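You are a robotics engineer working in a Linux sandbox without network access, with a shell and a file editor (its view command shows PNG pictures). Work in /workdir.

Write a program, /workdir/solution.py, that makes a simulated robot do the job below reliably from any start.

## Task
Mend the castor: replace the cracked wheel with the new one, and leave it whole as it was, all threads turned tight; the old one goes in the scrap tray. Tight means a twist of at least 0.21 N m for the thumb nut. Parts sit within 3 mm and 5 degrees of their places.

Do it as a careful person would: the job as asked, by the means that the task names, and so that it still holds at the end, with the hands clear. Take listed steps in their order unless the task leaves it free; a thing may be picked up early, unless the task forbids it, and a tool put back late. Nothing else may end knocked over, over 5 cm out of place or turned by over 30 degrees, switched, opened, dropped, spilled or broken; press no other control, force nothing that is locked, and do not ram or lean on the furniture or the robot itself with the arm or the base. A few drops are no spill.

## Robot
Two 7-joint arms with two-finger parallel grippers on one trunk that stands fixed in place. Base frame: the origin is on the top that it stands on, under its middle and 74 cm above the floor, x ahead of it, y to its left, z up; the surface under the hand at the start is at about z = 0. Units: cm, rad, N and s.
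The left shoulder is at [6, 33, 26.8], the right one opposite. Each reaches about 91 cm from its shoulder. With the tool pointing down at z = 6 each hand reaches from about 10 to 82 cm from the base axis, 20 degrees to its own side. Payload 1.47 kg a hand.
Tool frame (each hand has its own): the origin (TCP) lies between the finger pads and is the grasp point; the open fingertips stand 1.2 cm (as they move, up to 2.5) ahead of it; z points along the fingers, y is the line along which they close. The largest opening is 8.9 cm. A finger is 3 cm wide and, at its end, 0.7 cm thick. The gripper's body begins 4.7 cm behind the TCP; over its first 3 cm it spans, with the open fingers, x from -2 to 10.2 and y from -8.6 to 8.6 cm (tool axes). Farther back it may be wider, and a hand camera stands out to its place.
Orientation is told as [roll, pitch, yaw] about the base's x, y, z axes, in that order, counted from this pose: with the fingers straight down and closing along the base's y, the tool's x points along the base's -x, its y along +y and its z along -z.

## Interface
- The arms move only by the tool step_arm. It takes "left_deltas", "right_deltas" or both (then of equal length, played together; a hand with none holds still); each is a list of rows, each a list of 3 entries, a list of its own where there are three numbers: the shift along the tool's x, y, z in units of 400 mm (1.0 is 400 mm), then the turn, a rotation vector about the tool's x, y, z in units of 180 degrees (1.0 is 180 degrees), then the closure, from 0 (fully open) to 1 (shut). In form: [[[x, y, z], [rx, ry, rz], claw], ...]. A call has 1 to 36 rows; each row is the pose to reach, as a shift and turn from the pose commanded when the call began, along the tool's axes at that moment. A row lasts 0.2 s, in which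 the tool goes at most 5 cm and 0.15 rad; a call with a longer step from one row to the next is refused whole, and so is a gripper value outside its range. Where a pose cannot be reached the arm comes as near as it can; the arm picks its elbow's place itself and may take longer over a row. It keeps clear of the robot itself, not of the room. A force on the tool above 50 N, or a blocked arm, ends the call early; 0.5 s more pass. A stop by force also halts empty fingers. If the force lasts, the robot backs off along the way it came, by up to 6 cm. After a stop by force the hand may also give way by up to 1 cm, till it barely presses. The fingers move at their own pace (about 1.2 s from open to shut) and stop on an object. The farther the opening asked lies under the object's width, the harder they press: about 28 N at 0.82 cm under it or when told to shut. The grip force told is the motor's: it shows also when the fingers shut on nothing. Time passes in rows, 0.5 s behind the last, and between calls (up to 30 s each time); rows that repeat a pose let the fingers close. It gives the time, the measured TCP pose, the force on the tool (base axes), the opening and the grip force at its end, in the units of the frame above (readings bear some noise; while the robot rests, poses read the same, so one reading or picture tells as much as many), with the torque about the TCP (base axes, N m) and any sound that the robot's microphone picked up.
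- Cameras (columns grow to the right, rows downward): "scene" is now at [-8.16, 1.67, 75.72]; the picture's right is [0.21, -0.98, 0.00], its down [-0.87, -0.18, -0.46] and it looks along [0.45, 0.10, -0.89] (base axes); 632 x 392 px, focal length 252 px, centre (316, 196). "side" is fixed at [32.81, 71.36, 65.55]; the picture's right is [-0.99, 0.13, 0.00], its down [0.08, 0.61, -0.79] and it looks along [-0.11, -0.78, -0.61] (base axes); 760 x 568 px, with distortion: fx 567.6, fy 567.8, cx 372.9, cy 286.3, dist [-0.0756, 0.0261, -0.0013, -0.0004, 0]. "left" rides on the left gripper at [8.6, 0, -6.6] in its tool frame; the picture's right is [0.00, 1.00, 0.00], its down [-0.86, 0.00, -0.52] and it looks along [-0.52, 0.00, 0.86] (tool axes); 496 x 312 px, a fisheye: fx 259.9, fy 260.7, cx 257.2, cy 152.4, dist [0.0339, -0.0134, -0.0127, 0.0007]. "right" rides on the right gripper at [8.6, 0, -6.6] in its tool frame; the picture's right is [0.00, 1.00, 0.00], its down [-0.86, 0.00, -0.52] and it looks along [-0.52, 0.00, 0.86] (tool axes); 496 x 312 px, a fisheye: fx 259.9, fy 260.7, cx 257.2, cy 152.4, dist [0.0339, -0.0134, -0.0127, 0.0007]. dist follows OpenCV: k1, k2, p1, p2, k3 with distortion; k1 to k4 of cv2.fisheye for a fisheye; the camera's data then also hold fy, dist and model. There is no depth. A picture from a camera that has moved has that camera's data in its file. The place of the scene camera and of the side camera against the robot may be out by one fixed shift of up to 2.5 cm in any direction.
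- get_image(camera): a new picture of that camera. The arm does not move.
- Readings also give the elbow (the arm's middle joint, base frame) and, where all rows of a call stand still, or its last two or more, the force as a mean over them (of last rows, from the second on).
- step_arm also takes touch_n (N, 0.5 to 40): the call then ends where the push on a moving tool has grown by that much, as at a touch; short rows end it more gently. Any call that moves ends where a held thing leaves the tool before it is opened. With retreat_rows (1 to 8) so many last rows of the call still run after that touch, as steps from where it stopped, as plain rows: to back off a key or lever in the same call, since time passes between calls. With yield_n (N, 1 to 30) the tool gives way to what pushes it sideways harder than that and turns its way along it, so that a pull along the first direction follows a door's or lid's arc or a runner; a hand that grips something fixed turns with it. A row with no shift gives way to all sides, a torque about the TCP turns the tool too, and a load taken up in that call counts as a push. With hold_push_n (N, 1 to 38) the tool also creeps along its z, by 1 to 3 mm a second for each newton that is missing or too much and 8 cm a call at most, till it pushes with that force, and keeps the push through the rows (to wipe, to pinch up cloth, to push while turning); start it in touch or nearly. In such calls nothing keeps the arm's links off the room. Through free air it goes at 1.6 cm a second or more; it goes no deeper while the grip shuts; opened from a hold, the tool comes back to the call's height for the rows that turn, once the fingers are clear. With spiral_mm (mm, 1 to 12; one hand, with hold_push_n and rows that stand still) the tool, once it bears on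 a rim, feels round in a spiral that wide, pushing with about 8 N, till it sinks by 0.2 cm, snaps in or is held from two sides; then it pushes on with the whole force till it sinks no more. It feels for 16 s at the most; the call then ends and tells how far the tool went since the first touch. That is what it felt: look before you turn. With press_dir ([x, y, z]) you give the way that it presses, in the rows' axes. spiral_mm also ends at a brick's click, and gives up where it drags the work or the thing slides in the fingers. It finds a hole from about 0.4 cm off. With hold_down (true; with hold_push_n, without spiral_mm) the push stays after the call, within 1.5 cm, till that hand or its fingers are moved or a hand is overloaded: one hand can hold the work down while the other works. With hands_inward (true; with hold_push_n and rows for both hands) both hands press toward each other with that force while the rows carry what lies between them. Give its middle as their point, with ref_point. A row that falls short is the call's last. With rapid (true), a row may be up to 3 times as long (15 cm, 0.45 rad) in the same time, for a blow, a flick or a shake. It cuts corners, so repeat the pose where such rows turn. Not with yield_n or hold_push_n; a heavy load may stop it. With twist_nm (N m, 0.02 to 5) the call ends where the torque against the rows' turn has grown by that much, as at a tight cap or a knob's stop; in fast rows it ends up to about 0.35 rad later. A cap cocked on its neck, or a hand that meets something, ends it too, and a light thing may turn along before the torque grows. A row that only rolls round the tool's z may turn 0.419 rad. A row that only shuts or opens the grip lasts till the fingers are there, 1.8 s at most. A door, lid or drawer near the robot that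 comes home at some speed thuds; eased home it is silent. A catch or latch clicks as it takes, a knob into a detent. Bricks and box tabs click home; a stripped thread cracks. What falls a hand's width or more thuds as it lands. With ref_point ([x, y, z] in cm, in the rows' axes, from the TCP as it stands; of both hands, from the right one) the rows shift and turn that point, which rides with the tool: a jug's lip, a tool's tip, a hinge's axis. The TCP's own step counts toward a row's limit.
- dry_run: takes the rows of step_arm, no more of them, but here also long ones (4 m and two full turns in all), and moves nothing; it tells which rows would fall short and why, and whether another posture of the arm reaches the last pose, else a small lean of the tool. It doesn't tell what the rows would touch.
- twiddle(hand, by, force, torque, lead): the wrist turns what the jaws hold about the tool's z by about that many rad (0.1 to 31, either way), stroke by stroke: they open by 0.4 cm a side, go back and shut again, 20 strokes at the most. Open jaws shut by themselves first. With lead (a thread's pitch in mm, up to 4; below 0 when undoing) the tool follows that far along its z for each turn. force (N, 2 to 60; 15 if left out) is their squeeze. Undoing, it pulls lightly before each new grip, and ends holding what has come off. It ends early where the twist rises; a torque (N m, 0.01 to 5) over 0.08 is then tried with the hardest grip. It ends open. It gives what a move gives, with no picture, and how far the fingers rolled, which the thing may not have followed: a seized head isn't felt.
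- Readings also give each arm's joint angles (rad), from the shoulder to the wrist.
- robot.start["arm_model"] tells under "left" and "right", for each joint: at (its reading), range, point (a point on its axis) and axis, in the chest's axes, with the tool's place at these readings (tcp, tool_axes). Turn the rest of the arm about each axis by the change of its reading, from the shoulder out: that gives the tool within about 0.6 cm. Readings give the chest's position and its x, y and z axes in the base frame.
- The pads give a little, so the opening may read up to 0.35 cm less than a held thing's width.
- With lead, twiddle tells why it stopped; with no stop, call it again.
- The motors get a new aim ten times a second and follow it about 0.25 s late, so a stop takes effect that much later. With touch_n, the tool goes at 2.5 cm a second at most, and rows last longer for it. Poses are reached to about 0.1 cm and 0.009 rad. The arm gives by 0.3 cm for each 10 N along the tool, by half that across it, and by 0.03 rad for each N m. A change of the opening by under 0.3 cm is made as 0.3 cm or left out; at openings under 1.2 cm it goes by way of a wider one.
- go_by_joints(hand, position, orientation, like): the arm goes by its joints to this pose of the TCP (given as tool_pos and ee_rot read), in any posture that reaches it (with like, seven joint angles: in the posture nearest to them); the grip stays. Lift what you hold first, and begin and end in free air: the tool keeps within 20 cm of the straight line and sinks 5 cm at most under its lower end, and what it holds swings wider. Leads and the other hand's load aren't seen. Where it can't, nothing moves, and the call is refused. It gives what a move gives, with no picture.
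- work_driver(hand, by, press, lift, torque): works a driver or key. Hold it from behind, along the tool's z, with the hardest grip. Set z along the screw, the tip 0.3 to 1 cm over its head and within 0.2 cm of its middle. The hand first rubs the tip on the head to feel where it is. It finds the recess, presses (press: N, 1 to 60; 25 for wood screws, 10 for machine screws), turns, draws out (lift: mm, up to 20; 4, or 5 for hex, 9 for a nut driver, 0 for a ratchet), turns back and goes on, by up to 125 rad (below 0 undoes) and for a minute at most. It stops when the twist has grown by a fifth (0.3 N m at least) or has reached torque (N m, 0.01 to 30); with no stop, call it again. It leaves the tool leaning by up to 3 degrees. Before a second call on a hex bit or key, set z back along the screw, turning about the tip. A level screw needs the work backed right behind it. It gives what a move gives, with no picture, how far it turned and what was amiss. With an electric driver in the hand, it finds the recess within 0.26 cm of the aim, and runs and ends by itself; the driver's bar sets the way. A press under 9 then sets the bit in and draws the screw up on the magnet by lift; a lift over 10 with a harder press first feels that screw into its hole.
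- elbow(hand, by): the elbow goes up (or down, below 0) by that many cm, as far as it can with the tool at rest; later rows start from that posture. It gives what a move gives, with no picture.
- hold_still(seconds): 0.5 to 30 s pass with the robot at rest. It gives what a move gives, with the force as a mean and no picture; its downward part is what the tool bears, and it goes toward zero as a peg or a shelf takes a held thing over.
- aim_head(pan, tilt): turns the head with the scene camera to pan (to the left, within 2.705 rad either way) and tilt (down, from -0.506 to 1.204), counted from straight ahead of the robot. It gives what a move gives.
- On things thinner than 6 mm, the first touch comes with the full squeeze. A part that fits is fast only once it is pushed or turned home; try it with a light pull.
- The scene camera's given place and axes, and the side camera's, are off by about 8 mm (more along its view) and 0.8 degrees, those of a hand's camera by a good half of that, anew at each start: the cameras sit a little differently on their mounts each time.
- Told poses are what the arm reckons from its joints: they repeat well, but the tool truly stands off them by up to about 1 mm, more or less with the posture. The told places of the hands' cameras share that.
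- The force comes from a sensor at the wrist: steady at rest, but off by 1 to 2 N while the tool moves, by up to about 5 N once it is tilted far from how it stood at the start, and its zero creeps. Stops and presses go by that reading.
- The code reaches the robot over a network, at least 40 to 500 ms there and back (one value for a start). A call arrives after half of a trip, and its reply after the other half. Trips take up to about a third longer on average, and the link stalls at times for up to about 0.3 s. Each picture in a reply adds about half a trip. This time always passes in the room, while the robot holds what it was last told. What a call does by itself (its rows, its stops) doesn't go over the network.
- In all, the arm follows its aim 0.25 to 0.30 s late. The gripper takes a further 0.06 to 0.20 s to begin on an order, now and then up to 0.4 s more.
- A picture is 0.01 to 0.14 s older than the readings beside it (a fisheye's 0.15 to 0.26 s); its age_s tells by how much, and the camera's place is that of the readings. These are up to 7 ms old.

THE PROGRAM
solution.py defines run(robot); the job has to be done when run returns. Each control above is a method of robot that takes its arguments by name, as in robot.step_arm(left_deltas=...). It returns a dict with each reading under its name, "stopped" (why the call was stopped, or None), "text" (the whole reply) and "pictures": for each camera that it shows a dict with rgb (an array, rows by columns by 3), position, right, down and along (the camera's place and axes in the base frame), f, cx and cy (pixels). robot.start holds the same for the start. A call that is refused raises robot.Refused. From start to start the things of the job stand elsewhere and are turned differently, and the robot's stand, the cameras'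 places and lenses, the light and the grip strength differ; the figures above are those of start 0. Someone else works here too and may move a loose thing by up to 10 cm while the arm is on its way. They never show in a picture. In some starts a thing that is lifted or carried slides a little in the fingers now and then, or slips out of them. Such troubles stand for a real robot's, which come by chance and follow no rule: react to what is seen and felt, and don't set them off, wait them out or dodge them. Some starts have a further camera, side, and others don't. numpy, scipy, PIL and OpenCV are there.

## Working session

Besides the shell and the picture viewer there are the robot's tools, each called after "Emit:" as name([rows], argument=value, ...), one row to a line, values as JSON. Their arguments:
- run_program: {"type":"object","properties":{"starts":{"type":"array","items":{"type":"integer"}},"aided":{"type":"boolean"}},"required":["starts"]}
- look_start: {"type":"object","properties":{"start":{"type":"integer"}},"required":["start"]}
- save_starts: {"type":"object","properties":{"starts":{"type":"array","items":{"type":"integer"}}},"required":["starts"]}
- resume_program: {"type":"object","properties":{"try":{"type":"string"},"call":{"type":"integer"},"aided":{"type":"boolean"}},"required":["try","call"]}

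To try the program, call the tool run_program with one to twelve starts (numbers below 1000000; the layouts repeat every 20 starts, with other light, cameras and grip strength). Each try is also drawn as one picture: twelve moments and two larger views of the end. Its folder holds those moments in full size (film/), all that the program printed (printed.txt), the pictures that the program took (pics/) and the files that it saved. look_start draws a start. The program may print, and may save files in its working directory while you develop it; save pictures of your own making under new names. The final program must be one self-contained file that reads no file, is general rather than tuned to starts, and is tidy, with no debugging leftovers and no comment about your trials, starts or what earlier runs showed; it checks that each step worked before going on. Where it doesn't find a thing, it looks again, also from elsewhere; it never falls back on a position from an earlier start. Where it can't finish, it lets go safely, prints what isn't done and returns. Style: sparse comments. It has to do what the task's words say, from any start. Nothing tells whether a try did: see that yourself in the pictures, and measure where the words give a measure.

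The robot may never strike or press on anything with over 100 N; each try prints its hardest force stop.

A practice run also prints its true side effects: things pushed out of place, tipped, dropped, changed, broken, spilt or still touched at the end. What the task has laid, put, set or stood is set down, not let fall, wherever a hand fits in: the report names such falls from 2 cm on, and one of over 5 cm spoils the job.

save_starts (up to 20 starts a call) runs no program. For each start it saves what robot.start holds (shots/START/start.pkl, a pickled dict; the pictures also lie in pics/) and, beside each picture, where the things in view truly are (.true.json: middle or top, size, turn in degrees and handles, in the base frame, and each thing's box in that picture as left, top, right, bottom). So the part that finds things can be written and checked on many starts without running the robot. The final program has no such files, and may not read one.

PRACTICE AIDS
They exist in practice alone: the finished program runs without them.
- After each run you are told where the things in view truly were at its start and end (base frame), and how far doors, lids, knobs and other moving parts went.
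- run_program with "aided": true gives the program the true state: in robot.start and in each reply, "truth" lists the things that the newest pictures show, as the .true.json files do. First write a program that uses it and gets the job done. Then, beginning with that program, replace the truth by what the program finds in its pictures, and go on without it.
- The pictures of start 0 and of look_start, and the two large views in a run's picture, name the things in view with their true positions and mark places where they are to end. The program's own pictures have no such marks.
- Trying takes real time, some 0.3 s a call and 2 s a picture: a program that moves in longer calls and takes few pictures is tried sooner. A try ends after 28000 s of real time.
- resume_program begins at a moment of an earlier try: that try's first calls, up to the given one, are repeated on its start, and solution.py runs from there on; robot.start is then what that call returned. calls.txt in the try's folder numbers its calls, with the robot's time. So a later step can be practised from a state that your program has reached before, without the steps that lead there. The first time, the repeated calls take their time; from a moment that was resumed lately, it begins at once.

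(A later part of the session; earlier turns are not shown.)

```bash
cd /workdir && ls dev runs | head -120 && wc -l dev/*.py && cat dev/build.sh
```

```text
dev:
base.py
bench.py
build.sh
cam.py
clean.py
col1.py
drops.py
ev.sh
ex1.py
ex10.py
ex11.py
ex12.py
ex13.py
ex14.py
ex15.py
ex2.py
ex3.py
ex4.py
ex5.py
ex6.py
ex7.py
ex8.py
ex9.py
head.py
held.py
job.py
log.py
mont.py
motion.py
off.py
old1
vision.py

runs:
002_start0
003_start0
004_start0
005_start0
006_start0
007_start0
008_start0
009_start0
010_start0
011_start0
012_start0
013_start12
013_start19
013_start3
014_start0
014_start3
014_start5
015_start0
015_start1
015_start11
015_start14
015_start15
015_start2
015_start4
015_start5
015_start6
015_start7
016_start5
017_start0
018_start1
018_start10
018_start11
018_start13
018_start14
018_start16
018_start17
018_start18
018_start2
018_start6
018_start8
018_start9
019_start1
019_start10
019_start11
019_start12
019_start14
019_start16
019_start18
019_start2
019_start3
019_start5
019_start7
019_start8
020_start1
020_start12
020_start14
020_start2
020_start5
020_start7
    64 dev/base.py
   120 dev/bench.py
    24 dev/cam.py
  1166 dev/clean.py
    47 dev/col1.py
    17 dev/drops.py
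    20 dev/ex1.py
    21 dev/ex10.py
    19 dev/ex11.py
    17 dev/ex12.py
     9 dev/ex13.py
    25 dev/ex14.py
    22 dev/ex15.py
    21 dev/ex2.py
    17 dev/ex3.py
    27 dev/ex4.py
    36 dev/ex5.py
    40 dev/ex6.py
    10 dev/ex7.py
    40 dev/ex8.py
    31 dev/ex9.py
    40 dev/head.py
    15 dev/held.py
   536 dev/job.py
    61 dev/log.py
    11 dev/mont.py
   225 dev/motion.py
    16 dev/off.py
   245 dev/vision.py
  2942 total
#!/bin/sh
cd /workdir
cat dev/head.py dev/motion.py dev/vision.py dev/bench.py dev/job.py > dev/clean.py
if [ "$1" = final ]; then cp dev/clean.py solution.py; else cat dev/clean.py dev/log.py $1 > solution.py; fi
python3 -m py_compile solution.py && wc -l solution.py
```

```bash
cd /workdir && cat dev/head.py dev/motion.py
```

```text
"""Mends the castor with the left arm and its hand camera. Lengths are in cm."""
from dataclasses import dataclass

import cv2
import numpy as np
from scipy.ndimage import binary_opening, distance_transform_edt, label, map_coordinates, maximum_filter1d
from scipy.optimize import least_squares
from scipy.spatial.transform import Rotation


@dataclass(frozen=True)
class Part:
    name: str
    radius: float
    height: float
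    width: float    # between the fingers
    opening: float  # of the fingers on their way to it
    grip: float     # TCP height over its underside
    seat: float     # height of its underside on the axle
    lands: float    # the same where it comes to rest when slid on


CAP = Part('cap', 0.9, 1.8, 1.8, 4.4, 2.8, 11.9, 12.05)
NUT = Part('nut', 1.5, 1.6, 2.87, 5.0, 2.8, 10.1, 10.85)
GUARD = Part('guard', 2.5, 1.0, 4.98, 7.1, 2.47, 9.1, 9.1)
OLD_WHEEL = Part('cracked wheel', 5.0, 3.6, 3.33, 5.6, 4.85, 5.4, 5.4)
WHEEL = Part('new wheel', 5.0, 3.6, 3.33, 5.6, 4.85, 5.4, 5.4)
RIM, RIM_HEIGHT, TYRE_HEIGHT = 3.92, 2.2, 2.4
STUD_TOP, PITCH, BORE = 13.0, 0.125, 0.4
TRAY, TRAY_HEIGHT, TRAY_FLOOR = np.array([(-8.0, -7.5), (8.0, 7.5)]), 4.0, 0.4
PLATE, PLATE_HEIGHT, BOLTS = np.array([(-6.0, -6.0), (16.3, 6.0)]), 0.9, np.array([10.1, 4.95])
FORK, FORK_HEIGHT = np.array([(2.0, -5.2), (15.6, 1.0)]), 7.3
TALL = 27.0
TIGHT = 0.32

UP = np.array([0.0, 0.0, 1.0])
DOWN = np.diag([-1.0, 1.0, -1.0])
SHOULDER = np.array([6.0, 33.0])
FULL_GAP = 8.87
WRIST_LIMIT = 2.85


class Trouble(Exception):
    """A step did not work."""


class Astray(Trouble):
    """A part has left the fingers, or is not where it should be."""


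def wrap(angle):
    return (angle + np.pi) % (2 * np.pi) - np.pi


def unit(vector):
    return vector / (np.linalg.norm(vector) + 1e-12)


def at(place, z, yaw, tilt=0.0):
    """A pose of the TCP."""
    return np.array([place[0], place[1], z, yaw, tilt], float)


def spokes(count):
    angles = np.arange(count) * 2 * np.pi / count
    return np.stack([np.cos(angles), np.sin(angles)], -1)


def lifted(xy, z):
    return np.concatenate([xy, np.full(xy.shape[:-1] + (1,), float(z))], -1)


def attitude(yaw, tilt=0.0):
    """Tool axes; a positive tilt lifts the camera's side of the hand."""
    ahead = np.r_[heading(yaw), 0]
    return np.stack([np.cos(tilt) * ahead + np.sin(tilt) * UP, np.cross(ahead, UP),
                     np.sin(tilt) * ahead - np.cos(tilt) * UP], -1)


def bearing(pos):
    return np.arctan2(pos[1] - SHOULDER[1], pos[0] - SHOULDER[0])


def heading(yaw):
    """The way from the TCP to the camera's side."""
    return -np.array([np.cos(yaw), np.sin(yaw)])


def easy_yaw(pos):
    """The yaw with the wrist in the middle of its range and the camera on the far side."""
    return wrap(bearing(pos) + np.pi)


def within_reach(pose):
    wrist = pose[:3] - 24 * attitude(*pose[3:])[:, 2]
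    return np.linalg.norm(wrist[:2] - SHOULDER) < (68.5 if pose[4] == 0 else 67)


def tip_reach(gap):
    """How far the fingertips stand ahead of the TCP at this opening."""
    return float(np.interp(gap, [0, 1.8, 3.07, 4.41, 5.8, 7.08, 8.87], [2.46, 2.53, 2.49, 2.36, 2.13, 1.85, 1.23]))


def hand_points(pose, gap):
    """Points on the outside of the fingers, the hand and the wrist; all but the fingers' are set a little low."""
    tip, half = tip_reach(gap), gap / 2
    fingers = [(x, side * (half + y), z) for x in (-1.5, 0, 1.5) for side in (-1, 1)
               for y, z in ((0, tip), (0.7, tip), (1.4, -1.2))]
    body = [(x, y, -4.7) for x in (-2, 2) for y in np.linspace(-1, 1, 7) * min(5.2 + half, 8.6)]
    body += [(x, y, z) for x, z in ((-5.7, -8.3), (-5.7, -14), (5.5, -9), (9, -4.7), (10.8, -7.5)) for y in (-2, 2)]
    rot = attitude(*pose[3:])
    inward = (rot.T @ np.r_[SHOULDER - pose[:2], 0])[:2]
    wrist = np.vstack([4.2 * spokes(6), 8 * (inward / np.linalg.norm(inward) + spokes(10))])
    body = np.vstack([body, lifted(wrist, -19), lifted(wrist, -29)])
    return pose[:3] + np.vstack([fingers @ rot.T, body @ rot.T - 0.5 * UP])


def grip_pose(part, place, floor, yaw, tilt=0.0):
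    """The pose that has a standing part between the fingertips."""
    z = floor + part.grip + tip_reach(part.width) * (np.cos(tilt) - 1) + 1.5 * abs(np.sin(tilt))
    return at(place - 0.95 * tilt * heading(yaw), z, yaw, tilt)


def backed(pose, by):
    """The pose this far back along the fingers."""
    return pose - np.r_[by * attitude(*pose[3:])[:, 2], 0, 0]


def raised(pose, by):
    return pose + [0, 0, by, 0, 0]


def forward(model, joints, chest):
    """TCP place and tool axes of an arm at these joint angles."""
    turn, shift = np.eye(3), np.zeros(3)
    for point, axis, zero, angle in zip(model['point'], model['axis'], model['at'], joints):
        step = Rotation.from_rotvec(np.array(axis) / np.linalg.norm(axis) * (angle - zero)).as_matrix()
        shift = shift + turn @ (point - step @ point)
        turn = turn @ step
    return turn @ model['tcp'] + shift + chest, turn @ np.array(model['tool_axes']).T


class Arm:
    """The left arm, moved in base coordinates."""

    def __init__(self, robot):
        self.robot, self.last = robot, robot.start
        self.claw, self.holding, self.held_gap, self.idle_force = 0.0, None, 0.0, 0.0

    pos = property(lambda self: np.array(self.last['left_tool_pos'], float))
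    rot = property(lambda self: Rotation.from_euler('xyz', self.last['left_ee_rot']).as_matrix() @ DOWN)
    yaw = property(lambda self: float(np.arctan2(-self.rot[0, 1], self.rot[1, 1])))
    tilt = property(lambda self: float(np.arctan2(self.rot[2, 0], -self.rot[2, 2])))
    pose = property(lambda self: np.r_[self.pos, self.yaw, self.tilt])
    gap = property(lambda self: self.last['left_finger_gap'])
    span = property(lambda self: max(self.gap, (1 - self.claw) * FULL_GAP))
    force = property(lambda self: np.array(self.last['left_contact_force'], float))
    twist = property(lambda self: self.last['left_moment'][2])
    wrist = property(lambda self: self.last['left_joint angles'][6])
    stopped = property(lambda self: bool(self.last['stopped']))

    def heard(self, sound):
        return any(line.startswith('heard') and sound in line for line in self.last['text'].split('\n'))

    def row(self, shift=(0, 0, 0), turn=(0, 0, 0)):
        return [[float(v) / 40 for v in shift], [float(v) / np.pi for v in turn], float(self.claw)]

    def play(self, rows, **options):
        self.last = self.robot.step_arm(left_deltas=rows, **options)
        if self.holding and (self.gap < 0.6 * self.held_gap or 'left the tool' in (self.last['stopped'] or '')):
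            part, self.holding = self.holding, None
            raise Astray(f'the {part.name} left the fingers')

    def unwound(self, pose):
        """The same pose, with the yaw that the wrist gets to without passing its stop."""
        swing = wrap(bearing(pose) - bearing(self.pos))
        wrist = wrap(self.wrist + pose[3] - self.yaw - swing)
        return at(pose, pose[2], self.yaw + wrist - self.wrist + swing, pose[4])

    def steps(self, way, step):
        """Evenly timed poses from here along a way."""
        way = np.vstack([self.pose, way])
        legs = np.diff(way, axis=0)
        time = np.maximum(np.linalg.norm(legs[:, :3], axis=1) / step, np.linalg.norm(legs[:, 3:], axis=1) / 0.135)
        time = np.r_[0, np.cumsum(time + 1e-6)]
        ticks = np.linspace(0, time[-1], int(np.ceil(time[-1])) + 1)[1:]
        return np.stack([np.interp(ticks, time, column) for column in way.T], -1)

    def rows(self, poses):
        back = self.rot.T
        return [self.row(back @ (pose[:3] - self.pos), Rotation.from_matrix(back @ attitude(*pose[3:])).as_rotvec())
                for pose in poses]

    def follow(self, way, step=3.0, rest=0, touch=None):
        """Moves through poses; returns True if it ended at a touch."""
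        poses = self.steps(way, step)
        while len(poses):
            count = min(33, int(np.sum(np.abs(poses[:, 3:] - poses[0, 3:]).sum(1) < 2.85)))
            rows, goal, poses = self.rows(poses[:count]), poses[count - 1], poses[count:]
            self.play(rows + rows[-1:] * (0 if len(poses) else rest), **({'touch_n': touch} if touch else {}))
            if self.stopped:
                if touch and 'as was asked' in self.last['stopped']:
                    return True
                raise Trouble(self.last['stopped'])
            if 'out of reach' in self.last['text'] and np.linalg.norm(goal[:3] - self.pos) > 0.4:
                raise Trouble('a pose is out of reach')
        return False

    def go(self, pose, **options):
        return self.follow([self.unwound(pose)], **options)

    def height(self, z, **options):
        """Moves straight up or down."""
        return self.go(at(self.pos, z, self.yaw, self.tilt), **options)

    def settle(self, pose, within=0.035):
        for _ in range(4):
            if np.linalg.norm((pose[:3] - self.pos) * [1, 1, 0.5]) < within:
                return
            self.go(pose, step=1.0)

    def roll_rows(self, angle, advance=0.0, step=0.41):
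        count = int(max(1, np.ceil(abs(angle) / step)))
        return [self.row((0, 0, advance * k / count), (0, 0, angle * k / count)) for k in range(1, count + 1)]

    def nudge(self, shift=(0, 0, 0), turn=0.0):
        """A small step in base axes from the commanded pose, with the force read at rest."""
        self.play([self.row(self.rot.T @ shift, (0, 0, turn))] * 3)

    def set_gap(self, gap):
        self.claw = float(np.clip(1 - gap / FULL_GAP, 0, 1))

    def open(self, gap):
        self.holding = None
        self.set_gap(gap)
        self.play([self.row()])

    def shut(self, part=None, any_way=False):
        """Shuts the fingers; tells whether they hold the part, by its usual width or any way round."""
        self.claw, self.idle_force = 1.0, self.force[2]
        self.play([self.row()])
        fits = part and (abs(self.gap - part.width) < 0.3 or any_way and 0.9 < self.gap < part.width + 0.9)
        self.holding, self.held_gap = part if fits else None, self.gap
        return self.holding is not None

    def reaches(self, way):
        poses = self.steps(way, 4.0)
        poses = poses[np.linspace(0, len(poses) - 1, min(len(poses), 36)).astype(int)]
        return self.robot.dry_run(left_deltas=self.rows(poses))['text'].startswith('every row')

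    def view(self):
        return View(self.robot.get_image(camera='left')['pictures']['left'], self.pos, self.rot, self.gap)


def park_right(robot):
    """Stands the right arm upright over its foot, out of the left arm's way and off the wall."""
    axes = Rotation.from_euler('xyz', robot.start['right_ee_rot']).as_matrix() @ DOWN
    robot.step_arm(right_deltas=[[(axes.T @ UP * k / 10).tolist(), [0.0, 0.0, 0.0], 0.0] for k in (1, 2, 3)])
    joints = [0.15, -0.25, 0.0, 0.55, 0.0, 1.3, -2.9]
    pos, rot = forward(robot.start['arm_model']['right'], joints, np.array(robot.start['chest position']))
    reply = robot.go_by_joints(hand='right', position=pos.tolist(), like=joints,
                               orientation=Rotation.from_matrix(rot @ DOWN).as_euler('xyz').tolist())
    if reply['stopped']:
        raise Trouble(reply['stopped'])
    return reply
```

```bash
cd /workdir && cat dev/job.py
```

```text
SURVEY = (((42, 28), 40, 1.0), ((30, 8), 40, 0.0), ((28, -18), 40, 0.0), ((36, -4), 40, 2.6))
SECOND_SURVEY = (((45, -18), 34, 2.0), ((24, -20), 34, 1.2), ((26, 2), 34, 1.0), ((50, 12), 34, 0.0), ((40, 42), 34, 2.4))
MIDDLE = np.array([38.0, 0.0])
WRISTS = np.arange(-13, 14) * np.pi / 16
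FLAT_TILT, STEEP_TILT = 1.12, -0.45
AXES = np.vstack([UP, -UP, lifted(spokes(24), 0), lifted(spokes(24), -1) / np.sqrt(2), lifted(spokes(24), 0.8) / 1.28])
LOOKS = {CAP: cap_look, NUT: nut_look, GUARD: guard_look, WHEEL: wheel_look, OLD_WHEEL: wheel_look}


class Job:
    def __init__(self, robot):
        self.robot, self.arm = robot, Arm(robot)
        self.eye = self.bench = self.axle = self.yaw = None
        self.strokes, self.astray = 0, {}

    # Moving

    def way_to(self, goal):
        arm = self.arm
        return self.bench.route([arm.pose, arm.unwound(goal)], arm.span, arm.holding)

    def travel(self, goal, rest=2):
        arm = self.arm
        ways = self.bench.carrying_routes(arm.pose, arm.unwound(goal), arm.holding)[:5] if arm.holding else []
        way = next((way for way in ways if arm.reaches(way)), None)
        arm.follow(self.way_to(goal) if way is None else way, rest=rest)

    def reaches(self, poses):
        return self.arm.reaches([*self.way_to(raised(poses[0], 3)), *map(self.arm.unwound, poses)])

    def choose(self, plans):
        """The cheapest of some (cost, poses) that the arm gets through."""
        for _ in range(min(len(plans), 16)):
            plans.sort(key=lambda plan: plan[0])
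            poses = plans.pop(0)[1]
            if self.reaches(poses):
                return poses
            plans = [(cost + 1.5 * (len(other) == len(poses) and np.abs((other[-1] - poses[-1])[3:] * [1, 4]).sum() < 0.7), other)
                     for cost, other in plans]
        raise Trouble('a place is out of reach')

    # Looking

    def survey(self, stations):
        arm, views = self.arm, []
        arm.height(max(arm.pos[2], 36))
        for station in stations:
            arm.go(at(*station, 0.3), rest=2)
            views.append(arm.view())
        return views

    def calibrate(self, axle):
        views = []
        self.arm.go(at(axle, 36, easy_yaw(axle) + 0.8))
        for wrist, z in ((0.8, 26), (2.36, 17.5), (0.79, 17.5), (-0.79, 17.5), (-2.36, 17.5), (-0.6, 23)):
            self.arm.go(at(axle, z, easy_yaw(axle) + wrist), rest=2)
            views.append(self.arm.view())
        self.axle, misfit = self.eye.calibrate(views, axle)
        if misfit > 0.8 or np.linalg.norm(self.axle - axle) > 2.5:
            raise Trouble('the axle is not clearly seen')

    def look_round(self):
        self.arm.last = park_right(self.robot)
        views = []
        for stations in (SURVEY, SECOND_SURVEY):
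            views += self.survey(stations)
            eye = self.eye = self.eye or Eye(views)
            if self.axle is None:
                axle, score = eye.find(views, castor_look, MIDDLE, 45, 0.4)
                if score < 0.25:
                    continue
                self.calibrate(axle)
            wheel, wheel_score = eye.find(views, wheel_look, MIDDLE, 55, 0.4,
                                          allowed=lambda cells: np.linalg.norm(cells - self.axle, axis=-1) > 10)
            tray, turn, tray_score = eye.find_tray(views, MIDDLE, 55)
            if wheel_score > 0.6 and tray_score > 0.4:
                self.bench = Bench(eye, views, self.axle, wheel, tray, turn)
                self.yaw = self.axle_yaw()
                return
        raise Trouble('the castor, the new wheel or the tray is not to be seen')

    def axle_yaw(self):
        """The yaw for work on the axle that keeps the hand farthest from tall things."""
        def cost(wrist):
            pose = at(self.axle, 16.5, easy_yaw(self.axle) + wrist)
            return abs(wrist + 0.6) - min(self.bench.hand_room([pose], GUARD.width), 9)
        return easy_yaw(self.axle) + min(WRISTS, key=cost)

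    def views_round(self, place, z, tilt):
        """Views of a place from four sides, or from as near it as the arm gets."""
        inward, views = (MIDDLE - place) / max(np.linalg.norm(MIDDLE - place), 1), []
        wrists = np.array([-2.36, -0.79, 0.79, 2.36]) * (1 if self.arm.wrist < 0 else -1)
        for over in place + np.outer((0, 6, 12, 20), inward):
            for wrist in wrists:
                way = self.way_to(at(over, z, easy_yaw(over) + wrist, tilt))
                if within_reach(way[-1]) and self.arm.reaches(way):
                    self.arm.follow(way, rest=2)
                    views.append(self.arm.view())
            if len(views) > 2:
                break
        return views

    def sweep(self, views, part, centre, half, step, floors, tried=()):
        """The likeliest place of a part, the height of its underside there, and a score."""
        hits = [(*self.eye.find(views, LOOKS[part], centre, half, step, floor,
                                lambda cells: self.bench.likely(part, cells, floor, tried)), floor) for floor in floors]
        place, score, floor = max(hits, key=lambda hit: hit[1])
        return place, floor, score

    def locate(self, part, last, tried):
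        """Looks for a part round where it last was and then everywhere, and checks each find from near by."""
        self.arm.set_gap(FULL_GAP)
        for stations in (None, SURVEY, SECOND_SURVEY):
            views = self.survey(stations) if stations else self.views_round(last, 22, 0.3)
            for _ in range(3):
                place, floor, score = self.sweep(views, part, *((MIDDLE, 58, 0.3) if stations else (last, 32, 0.25)),
                                                 (0.0, 2.2, 7.5, 10.1, part.lands), tried)
                if score < 0.4:
                    break
                seen, floor, score = self.sweep(self.views_round(place, floor + 11, 0.0), part, place, 2.5, 0.12,
                                                floor + np.arange(-8, 9) * 0.3, tried)
                if score > 0.58:
                    return seen, floor
                tried.append(place)
        raise Trouble(f'the {part.name} is not to be found')

    # Taking up and setting down

    def grips(self, part, place, floor=0.0, tilts=(0, 0.25, 0.5, 0.72, 0.95, -0.3), centre=False):
        """The best pose to take a part with; to centre it, after one across that, if there is room."""
        plans = []
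        for tilt in tilts:
            poses = [grip_pose(part, place, floor, easy_yaw(place) + wrist, tilt) for wrist in WRISTS]
            rooms = [min(self.bench.hand_room([pose, backed(pose, 2), backed(pose, 4)], part.opening, part), 2.0)
                     if within_reach(pose) else -9 for pose in poses]
            for k, pose in enumerate(poses):
                cost = 0.1 * abs(WRISTS[k] + 0.6) + (2 + abs(tilt)) * (tilt != 0)
                if rooms[k] > -2.5:
                    plans.append((cost - rooms[k] - 2 * min(rooms[k] - 0.3, 0), [pose]))
                for first in (k - 8, k + 8) if centre and tilt == 0 else ():
                    if 0 <= first < len(poses) and (room := min(rooms[min(k, first):max(k, first) + 1])) > 0.5:
                        plans.append((cost + 0.05 * abs(WRISTS[first]) - room - 1.6, [poses[first], pose]))
        return self.choose(plans)

    def grasp(self, part, pose):
        """Lowers the open fingers round a part and shuts them; tells whether it is between them."""
        arm = self.arm
        if arm.go(pose, step=0.5, touch=7):
            return False
        arm.settle(pose, within=0.06)
        return arm.shut(part)

    def pick(self, part):
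        """Takes a part that stands on the table."""
        arm = self.arm
        for _ in range(3):
            place = self.bench.places[part]
            poses = self.grips(part, place, centre=part is not OLD_WHEEL)
            arm.set_gap(part.opening)
            self.travel(raised(poses[0], 5.5))
            seen, _, score = self.sweep([arm.view()], part, place, 3, 0.08, [0.0])
            if score < 0.6:
                break
            self.bench.places[part] = seen
            if np.linalg.norm(seen - place) > 1.2:
                continue
            for pose in poses + np.r_[seen - place, 0, 0, 0]:
                if arm.holding:
                    arm.open(part.opening)
                    arm.go(raised(pose, 0.4))
                if not self.grasp(part, pose):
                    break
            if arm.holding:
                del self.bench.places[part]
                return
            arm.open(part.opening)
        raise Astray(f'the {part.name} is not as it was left')

    def set_down(self, part, place, floor=0.0):
        """Stands the held part on a place, with as little turning of the hand as the room allows."""
        arm = self.arm
        tilt = arm.tilt * (abs(arm.tilt) > 0.1)
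        poses = [grip_pose(part, place, floor, easy_yaw(place) + wrist, tilt) for wrist in WRISTS]
        pose, = self.choose([(abs(arm.unwound(pose)[3] - arm.yaw) - 2 * min(self.bench.hand_room([pose], part.opening, part), 2.5),
                              [pose]) for pose in poses if within_reach(pose)])
        self.travel(raised(pose, 1.5), rest=0)
        if not arm.go(raised(pose, -0.9), step=0.15, touch=2.5):
            raise Trouble(f'the {part.name} met no table')
        arm.open(part.opening)
        self.bench.places[part] = np.array(place)
        arm.height(arm.pos[2] + 4, step=1.5)

    # Getting back a part that has fallen or been moved

    def grab(self, part, place, floor):
        """Takes a part however it lies; tells whether it came."""
        arm = self.arm
        pose, = self.grips(part, place, floor)
        arm.set_gap(part.opening)
        self.travel(backed(pose, 4))
        if not arm.go(backed(pose, 4), step=1.0, touch=7) and arm.go(pose, step=0.3, touch=4):
            arm.nudge(UP * 0.2)
        stuck = not arm.shut(part, any_way=True) or arm.go(backed(arm.pose, 2.5), step=0.4, touch=10)
        if not stuck and np.linalg.norm(place - self.axle) < part.radius:
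            stuck = arm.height(max(arm.pos[2], STUD_TOP + part.grip + 0.8), step=0.4, touch=12)
        if stuck:
            arm.open(part.opening)
            arm.go(backed(pose, 4), step=1.5)
        return not stuck

    def turning_place(self, part, near):
        """A place and a yaw with room to lay the hand nearly flat."""
        plans = []
        for place, crowding in self.bench.roomy_spots(part, near, 70):
            for wrist in (-2.0, -1.6, -1.2, 1.2, 1.6, 2.0):
                poses = [grip_pose(part, place, 0.1, easy_yaw(place) + wrist, tilt) for tilt in (0.0, STEEP_TILT, FLAT_TILT)]
                room = min(self.bench.hand_room(poses, part.opening, part), 5)
                if room > 1.5 and all(map(within_reach, poses)):
                    plans.append((0.03 * np.linalg.norm(place - near) + crowding - 0.5 * room, poses))
        upright = self.choose(plans)[0]
        return upright[:2], upright[3]

    def inspect(self, part, place):
        """Where a small part lies on the open table and which way its top points, or None."""
        self.arm.set_gap(FULL_GAP)
        views = self.views_round(place, 5.0, -0.3)
        place, floor, score = self.sweep(views, part, place, 5, 0.08, (-0.3, 0.0, 0.3))
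        if score < 0.5 or len(views) < 3:
            return None
        scores = self.eye.axis_scores(views, part, np.r_[place, floor + part.height / 2], AXES)
        return place, AXES[scores.argmax()]

    def quarter_turn(self, part, place, axis, spot, yaw):
        """Takes the part with the hand at one tilt and sets it down at another, so that its top comes up."""
        arm = self.arm
        if axis[2] < -0.9:
            take, tilt = grip_pose(part, place, -0.1, yaw, FLAT_TILT), STEEP_TILT
        else:
            wrist = np.clip(wrap(np.arctan2(-axis[1], -axis[0]) - easy_yaw(place)), -WRIST_LIMIT, WRIST_LIMIT)
            ahead = easy_yaw(place) + wrist
            take, tilt = grip_pose(part, place + 0.5 * heading(ahead), -0.1, ahead, 0.0), FLAT_TILT
        arm.set_gap(part.opening)
        self.travel(raised(take, 3))
        if arm.go(take, step=0.2, touch=3):
            arm.nudge(UP * 0.2)
        if arm.shut(part, any_way=True):
            arm.height(6.5, step=1.5)
            over = arm.unwound(at(spot, 6.5, yaw, arm.tilt))
            arm.follow([over, at(spot - tilt * heading(yaw), 6.5, over[3], tilt)])
            arm.height(4.5)
            arm.height(1.2, step=0.15, touch=2.5)
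        arm.open(part.opening)
        arm.height(8, step=1.5)

    def stand_up(self, part, spot, yaw):
        """Turns a small part on the open table until its top is up."""
        for _ in range(9):
            found = self.inspect(part, spot)
            if found is None:
                raise Astray(f'the {part.name} has rolled away')
            self.bench.places[part], axis = found
            if axis[2] > 0.9:
                return
            self.quarter_turn(part, *found, spot, yaw)
        raise Trouble(f'the {part.name} does not stand up')

    def retrieve(self, part):
        """Leaves a lost part upright at a known place on the table, or upright in the fingers."""
        tried = []
        for attempt in range(6):
            place, floor = self.locate(part, self.astray[part], tried)
            on_axle = np.linalg.norm(place - self.axle) < 0.6 and abs(floor - part.lands) < 0.7
            surface = float(self.bench.surface(place[None], part.radius, part)[0])
            if on_axle:
                place, floor = self.axle, part.lands
            elif surface == 0 and floor < 0.5 and part not in SHAPES:
                self.bench.places[part] = place
                return
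            elif floor < surface + 0.7 < PLATE_HEIGHT + 1:
                floor = float(self.bench.surface(place[None], 1.0, part)[0])
            spot, yaw = self.turning_place(part, place) if part in SHAPES else (self.bench.free_spot(part, self.yaw), None)
            if not self.grab(part, place, max(floor, 0.0)):
                tried += [place] * (attempt % 2)
            elif on_axle or part is OLD_WHEEL:
                return
            else:
                self.set_down(part, spot)
                return self.stand_up(part, spot, yaw) if part in SHAPES else None
        raise Trouble(f'the {part.name} could not be taken')

    # Taking apart

    def on_axle(self, z, yaw=None):
        return at(self.axle, z, self.yaw if yaw is None else yaw)

    def grip_on_axle(self, part, yaw=None):
        self.arm.set_gap(part.opening)
        self.travel(self.on_axle(17.5, yaw))
        if not self.grasp(part, self.on_axle(part.seat + part.grip, yaw)):
            raise Trouble(f'the {part.name} is not on the axle')

    def feel_axle(self):
        """Shut on the fixed cap, the fingers draw the hand onto the axle along their line."""
        arm, z = self.arm, CAP.seat + CAP.grip
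        self.grip_on_axle(CAP, self.yaw - np.copysign(np.pi / 2, wrap(self.yaw - easy_yaw(self.axle))))
        for again in (True, False):
            arm.nudge()
            line = arm.rot[:2, 1]
            self.axle = self.axle + line * ((arm.pos[:2] - self.axle) @ line)
            if again:
                arm.open(CAP.opening)
                arm.go(self.on_axle(z))
                self.grasp(CAP, self.on_axle(z))

    def pull_cap(self):
        arm = self.arm
        for _ in range(22):
            arm.nudge(UP * 0.1)
            if arm.heard('pop'):
                arm.nudge()
                return
        raise Trouble('the cap does not come off')

    def held_fast(self):
        """A light pull on the part in the fingers; if it is loose, it stays lifted a little."""
        arm, z = self.arm, self.arm.pos[2]
        for count in range(1, 9):
            arm.nudge(UP * 0.12)
            if arm.force[2] < arm.idle_force - 3:
                arm.nudge(UP * -0.12 * count)
                return True
            if arm.pos[2] > z + 0.35:
                break
        return False

    def regrip_nut(self, wrist, z):
        arm = self.arm
        arm.open(NUT.opening)
        arm.play(arm.roll_rows(arm.wrist - wrist))
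        arm.settle(self.on_axle(z, arm.yaw))
        if not arm.shut(NUT):
            raise Trouble('the nut is not between the fingers')

    def unscrew(self):
        arm, z = self.arm, NUT.seat + NUT.grip
        self.grip_on_axle(NUT, easy_yaw(self.axle) - 2.7)
        for stroke in range(1, 13):
            self.strokes = max(self.strokes, stroke)
            angle = WRIST_LIMIT - arm.wrist
            rise = angle / (2 * np.pi) * PITCH
            arm.play(arm.roll_rows(-angle, -rise))
            if arm.stopped:
                raise Trouble('the nut does not turn')
            if not self.held_fast() and self.lift_off(NUT):
                return
            z = min(z + rise, NUT.lands + NUT.grip)
            self.regrip_nut(-WRIST_LIMIT, z)
        raise Trouble('the nut does not come off')

    def lift_off(self, part):
        """Lifts the held part clear of the stud; tells whether it came."""
        return not self.arm.go(self.on_axle(STUD_TOP + part.grip + 0.8, self.arm.yaw), step=0.4, touch=12)

    def take_off(self, part):
        if part is NUT:
            self.unscrew()
        else:
            if part is CAP:
                self.feel_axle()
                self.pull_cap()
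            else:
                self.grip_on_axle(part)
            if not self.lift_off(part):
                raise Trouble(f'the {part.name} does not come off')
        self.bench.fitted.discard(part)

    def take(self, part):
        """Gets a part into the fingers from wherever it is."""
        if part in self.astray:
            self.retrieve(part)
            del self.astray[part]
        if part in self.bench.places:
            self.pick(part)
        elif not self.arm.holding:
            self.take_off(part)

    def carry(self, part, deliver):
        """Takes a part and delivers it, until that has worked."""
        for _ in range(9):
            try:
                self.take(part)
                if deliver():
                    return
            except Astray:
                self.bench.places.pop(part, None)
                self.bench.fitted.discard(part)
                self.astray[part] = self.arm.pos[:2]
                self.arm.open(part.opening)
        raise Trouble(f'the {part.name} could not be brought to its place')

    def park(self, part):
        def deliver():
            self.set_down(part, place)
            return True
        place = self.bench.free_spot(part, self.yaw)
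        self.carry(part, deliver)

    def find_tray(self, empty=True):
        bench, arm = self.bench, self.arm
        self.travel(at(bench.tray, 28, easy_yaw(bench.tray) - 0.6, 0.3))
        views = [arm.view()]
        tray, turn, score = self.eye.find_tray(views, bench.tray, 13, empty)
        for stations in (SURVEY, SECOND_SURVEY):
            if score < 0.35:
                views = self.survey(stations)
                tray, turn, score = self.eye.find_tray(views, bench.tray, 25, empty)
        if score < 0.35:
            raise Trouble('the tray is not to be found')
        bench.tray, bench.tray_turn = tray, turn
        return views

    def scrap(self):
        def deliver():
            self.set_down(OLD_WHEEL, self.bench.tray, TRAY_FLOOR)
            views = self.find_tray(empty=False)
            if self.eye.find(views, wheel_look, self.bench.tray, 3, 0.2, TRAY_FLOOR)[1] < 0.6:
                raise Astray('the cracked wheel is not in the tray')
            return True
        self.find_tray()
        self.carry(OLD_WHEEL, deliver)

    # Putting together

    def slide_on(self, part):
        """Lowers the held part over the stud; tells whether it went all the way."""
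        arm, over, goal = self.arm, self.on_axle(STUD_TOP + part.grip + 1.2), part.lands + part.grip
        self.travel(over, rest=0)
        arm.go(over)
        arm.settle(over)
        for _ in range(4):
            arm.go(at(arm.pos, goal - 0.7, self.yaw), step=0.15, touch=3)
            if arm.pos[2] < goal + 0.45:
                return True
            arm.play([arm.row()] * 4, hold_push_n=8, spiral_mm=5)
            if arm.pos[2] < goal + 0.45:
                return True
        return False

    def put_on(self, part):
        def deliver():
            if abs(self.arm.tilt) < 0.1 and self.slide_on(part):
                return True
            self.set_down(part, self.bench.free_spot(part, self.yaw))
            return False
        self.carry(part, deliver)
        self.bench.fitted.add(part)
        self.arm.open(part.opening)

    def fit(self, part):
        self.put_on(part)
        self.arm.height(17.5, step=1.5)

    def screw_on(self):
        arm, z, threaded = self.arm, NUT.lands + NUT.grip, False
        self.put_on(NUT)
        for stroke in range(14):
            self.regrip_nut(WRIST_LIMIT, z)
            step = 0.25 if stroke < self.strokes - 1 else 0.05
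            while arm.wrist > 0.1 - WRIST_LIMIT:
                angle, wrist = min(arm.wrist + WRIST_LIMIT, 35 * step), arm.wrist
                arm.play(arm.roll_rows(angle, angle / (2 * np.pi) * PITCH, step), twist_nm=0.14)
                z -= (wrist - arm.wrist) / (2 * np.pi) * PITCH
                if arm.stopped and self.tighten():
                    arm.open(NUT.opening)
                    arm.height(17.5, step=1.5)
                    return
            z = max(z, NUT.seat + NUT.grip - 0.1)
            threaded = threaded or self.held_fast()
            if stroke == 3 and not threaded:
                raise Trouble('the nut does not take the thread')
        raise Trouble('the nut does not get tight')

    def tighten(self):
        """Turns on in small steps; tells whether the twist has reached its mark."""
        arm = self.arm
        for _ in range(30):
            if arm.wrist < -WRIST_LIMIT - 0.1:
                break
            arm.nudge(turn=0.025)
            if arm.twist > TIGHT:
                return True
        return False

    def press_cap(self):
        arm = self.arm
        self.fit(CAP)
        arm.shut()
        arm.settle(self.on_axle(17))
        if not arm.go(self.on_axle(15.6), step=0.1, touch=2.5):
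            raise Trouble('the cap is not on the stud')
        for _ in range(26):
            arm.nudge(np.r_[np.clip(self.axle - arm.pos[:2], -0.1, 0.1), -0.1])
            if arm.heard('snap') or arm.force[2] > 44:
                break
        snapped = arm.heard('snap')
        arm.height(20, step=1)
        if not snapped:
            raise Trouble('the cap does not snap on')

    def clear_away(self):
        arm = self.arm
        arm.open(min(arm.gap + 2.5, FULL_GAP))
        arm.height(max(arm.pos[2], 34))


def run(robot):
    job = Job(robot)
    steps = [('find the castor', job.look_round),
             ('pull off the cap', lambda: job.park(CAP)),
             ('undo the nut', lambda: job.park(NUT)),
             ('take off the guard', lambda: job.park(GUARD)),
             ('put the cracked wheel in the tray', job.scrap),
             ('fit the new wheel', lambda: job.fit(WHEEL)),
             ('fit the guard', lambda: job.fit(GUARD)),
             ('tighten the nut', job.screw_on),
             ('press on the cap', job.press_cap)]
    try:
        while steps:
            steps[0][1]()
            steps.pop(0)
        print('The castor is mended.')
    except (Trouble, robot.Refused) as trouble:
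        print(f'Stopped: {trouble}. Not done: {"; ".join(name for name, _ in steps)}.')
    job.clear_away()
```

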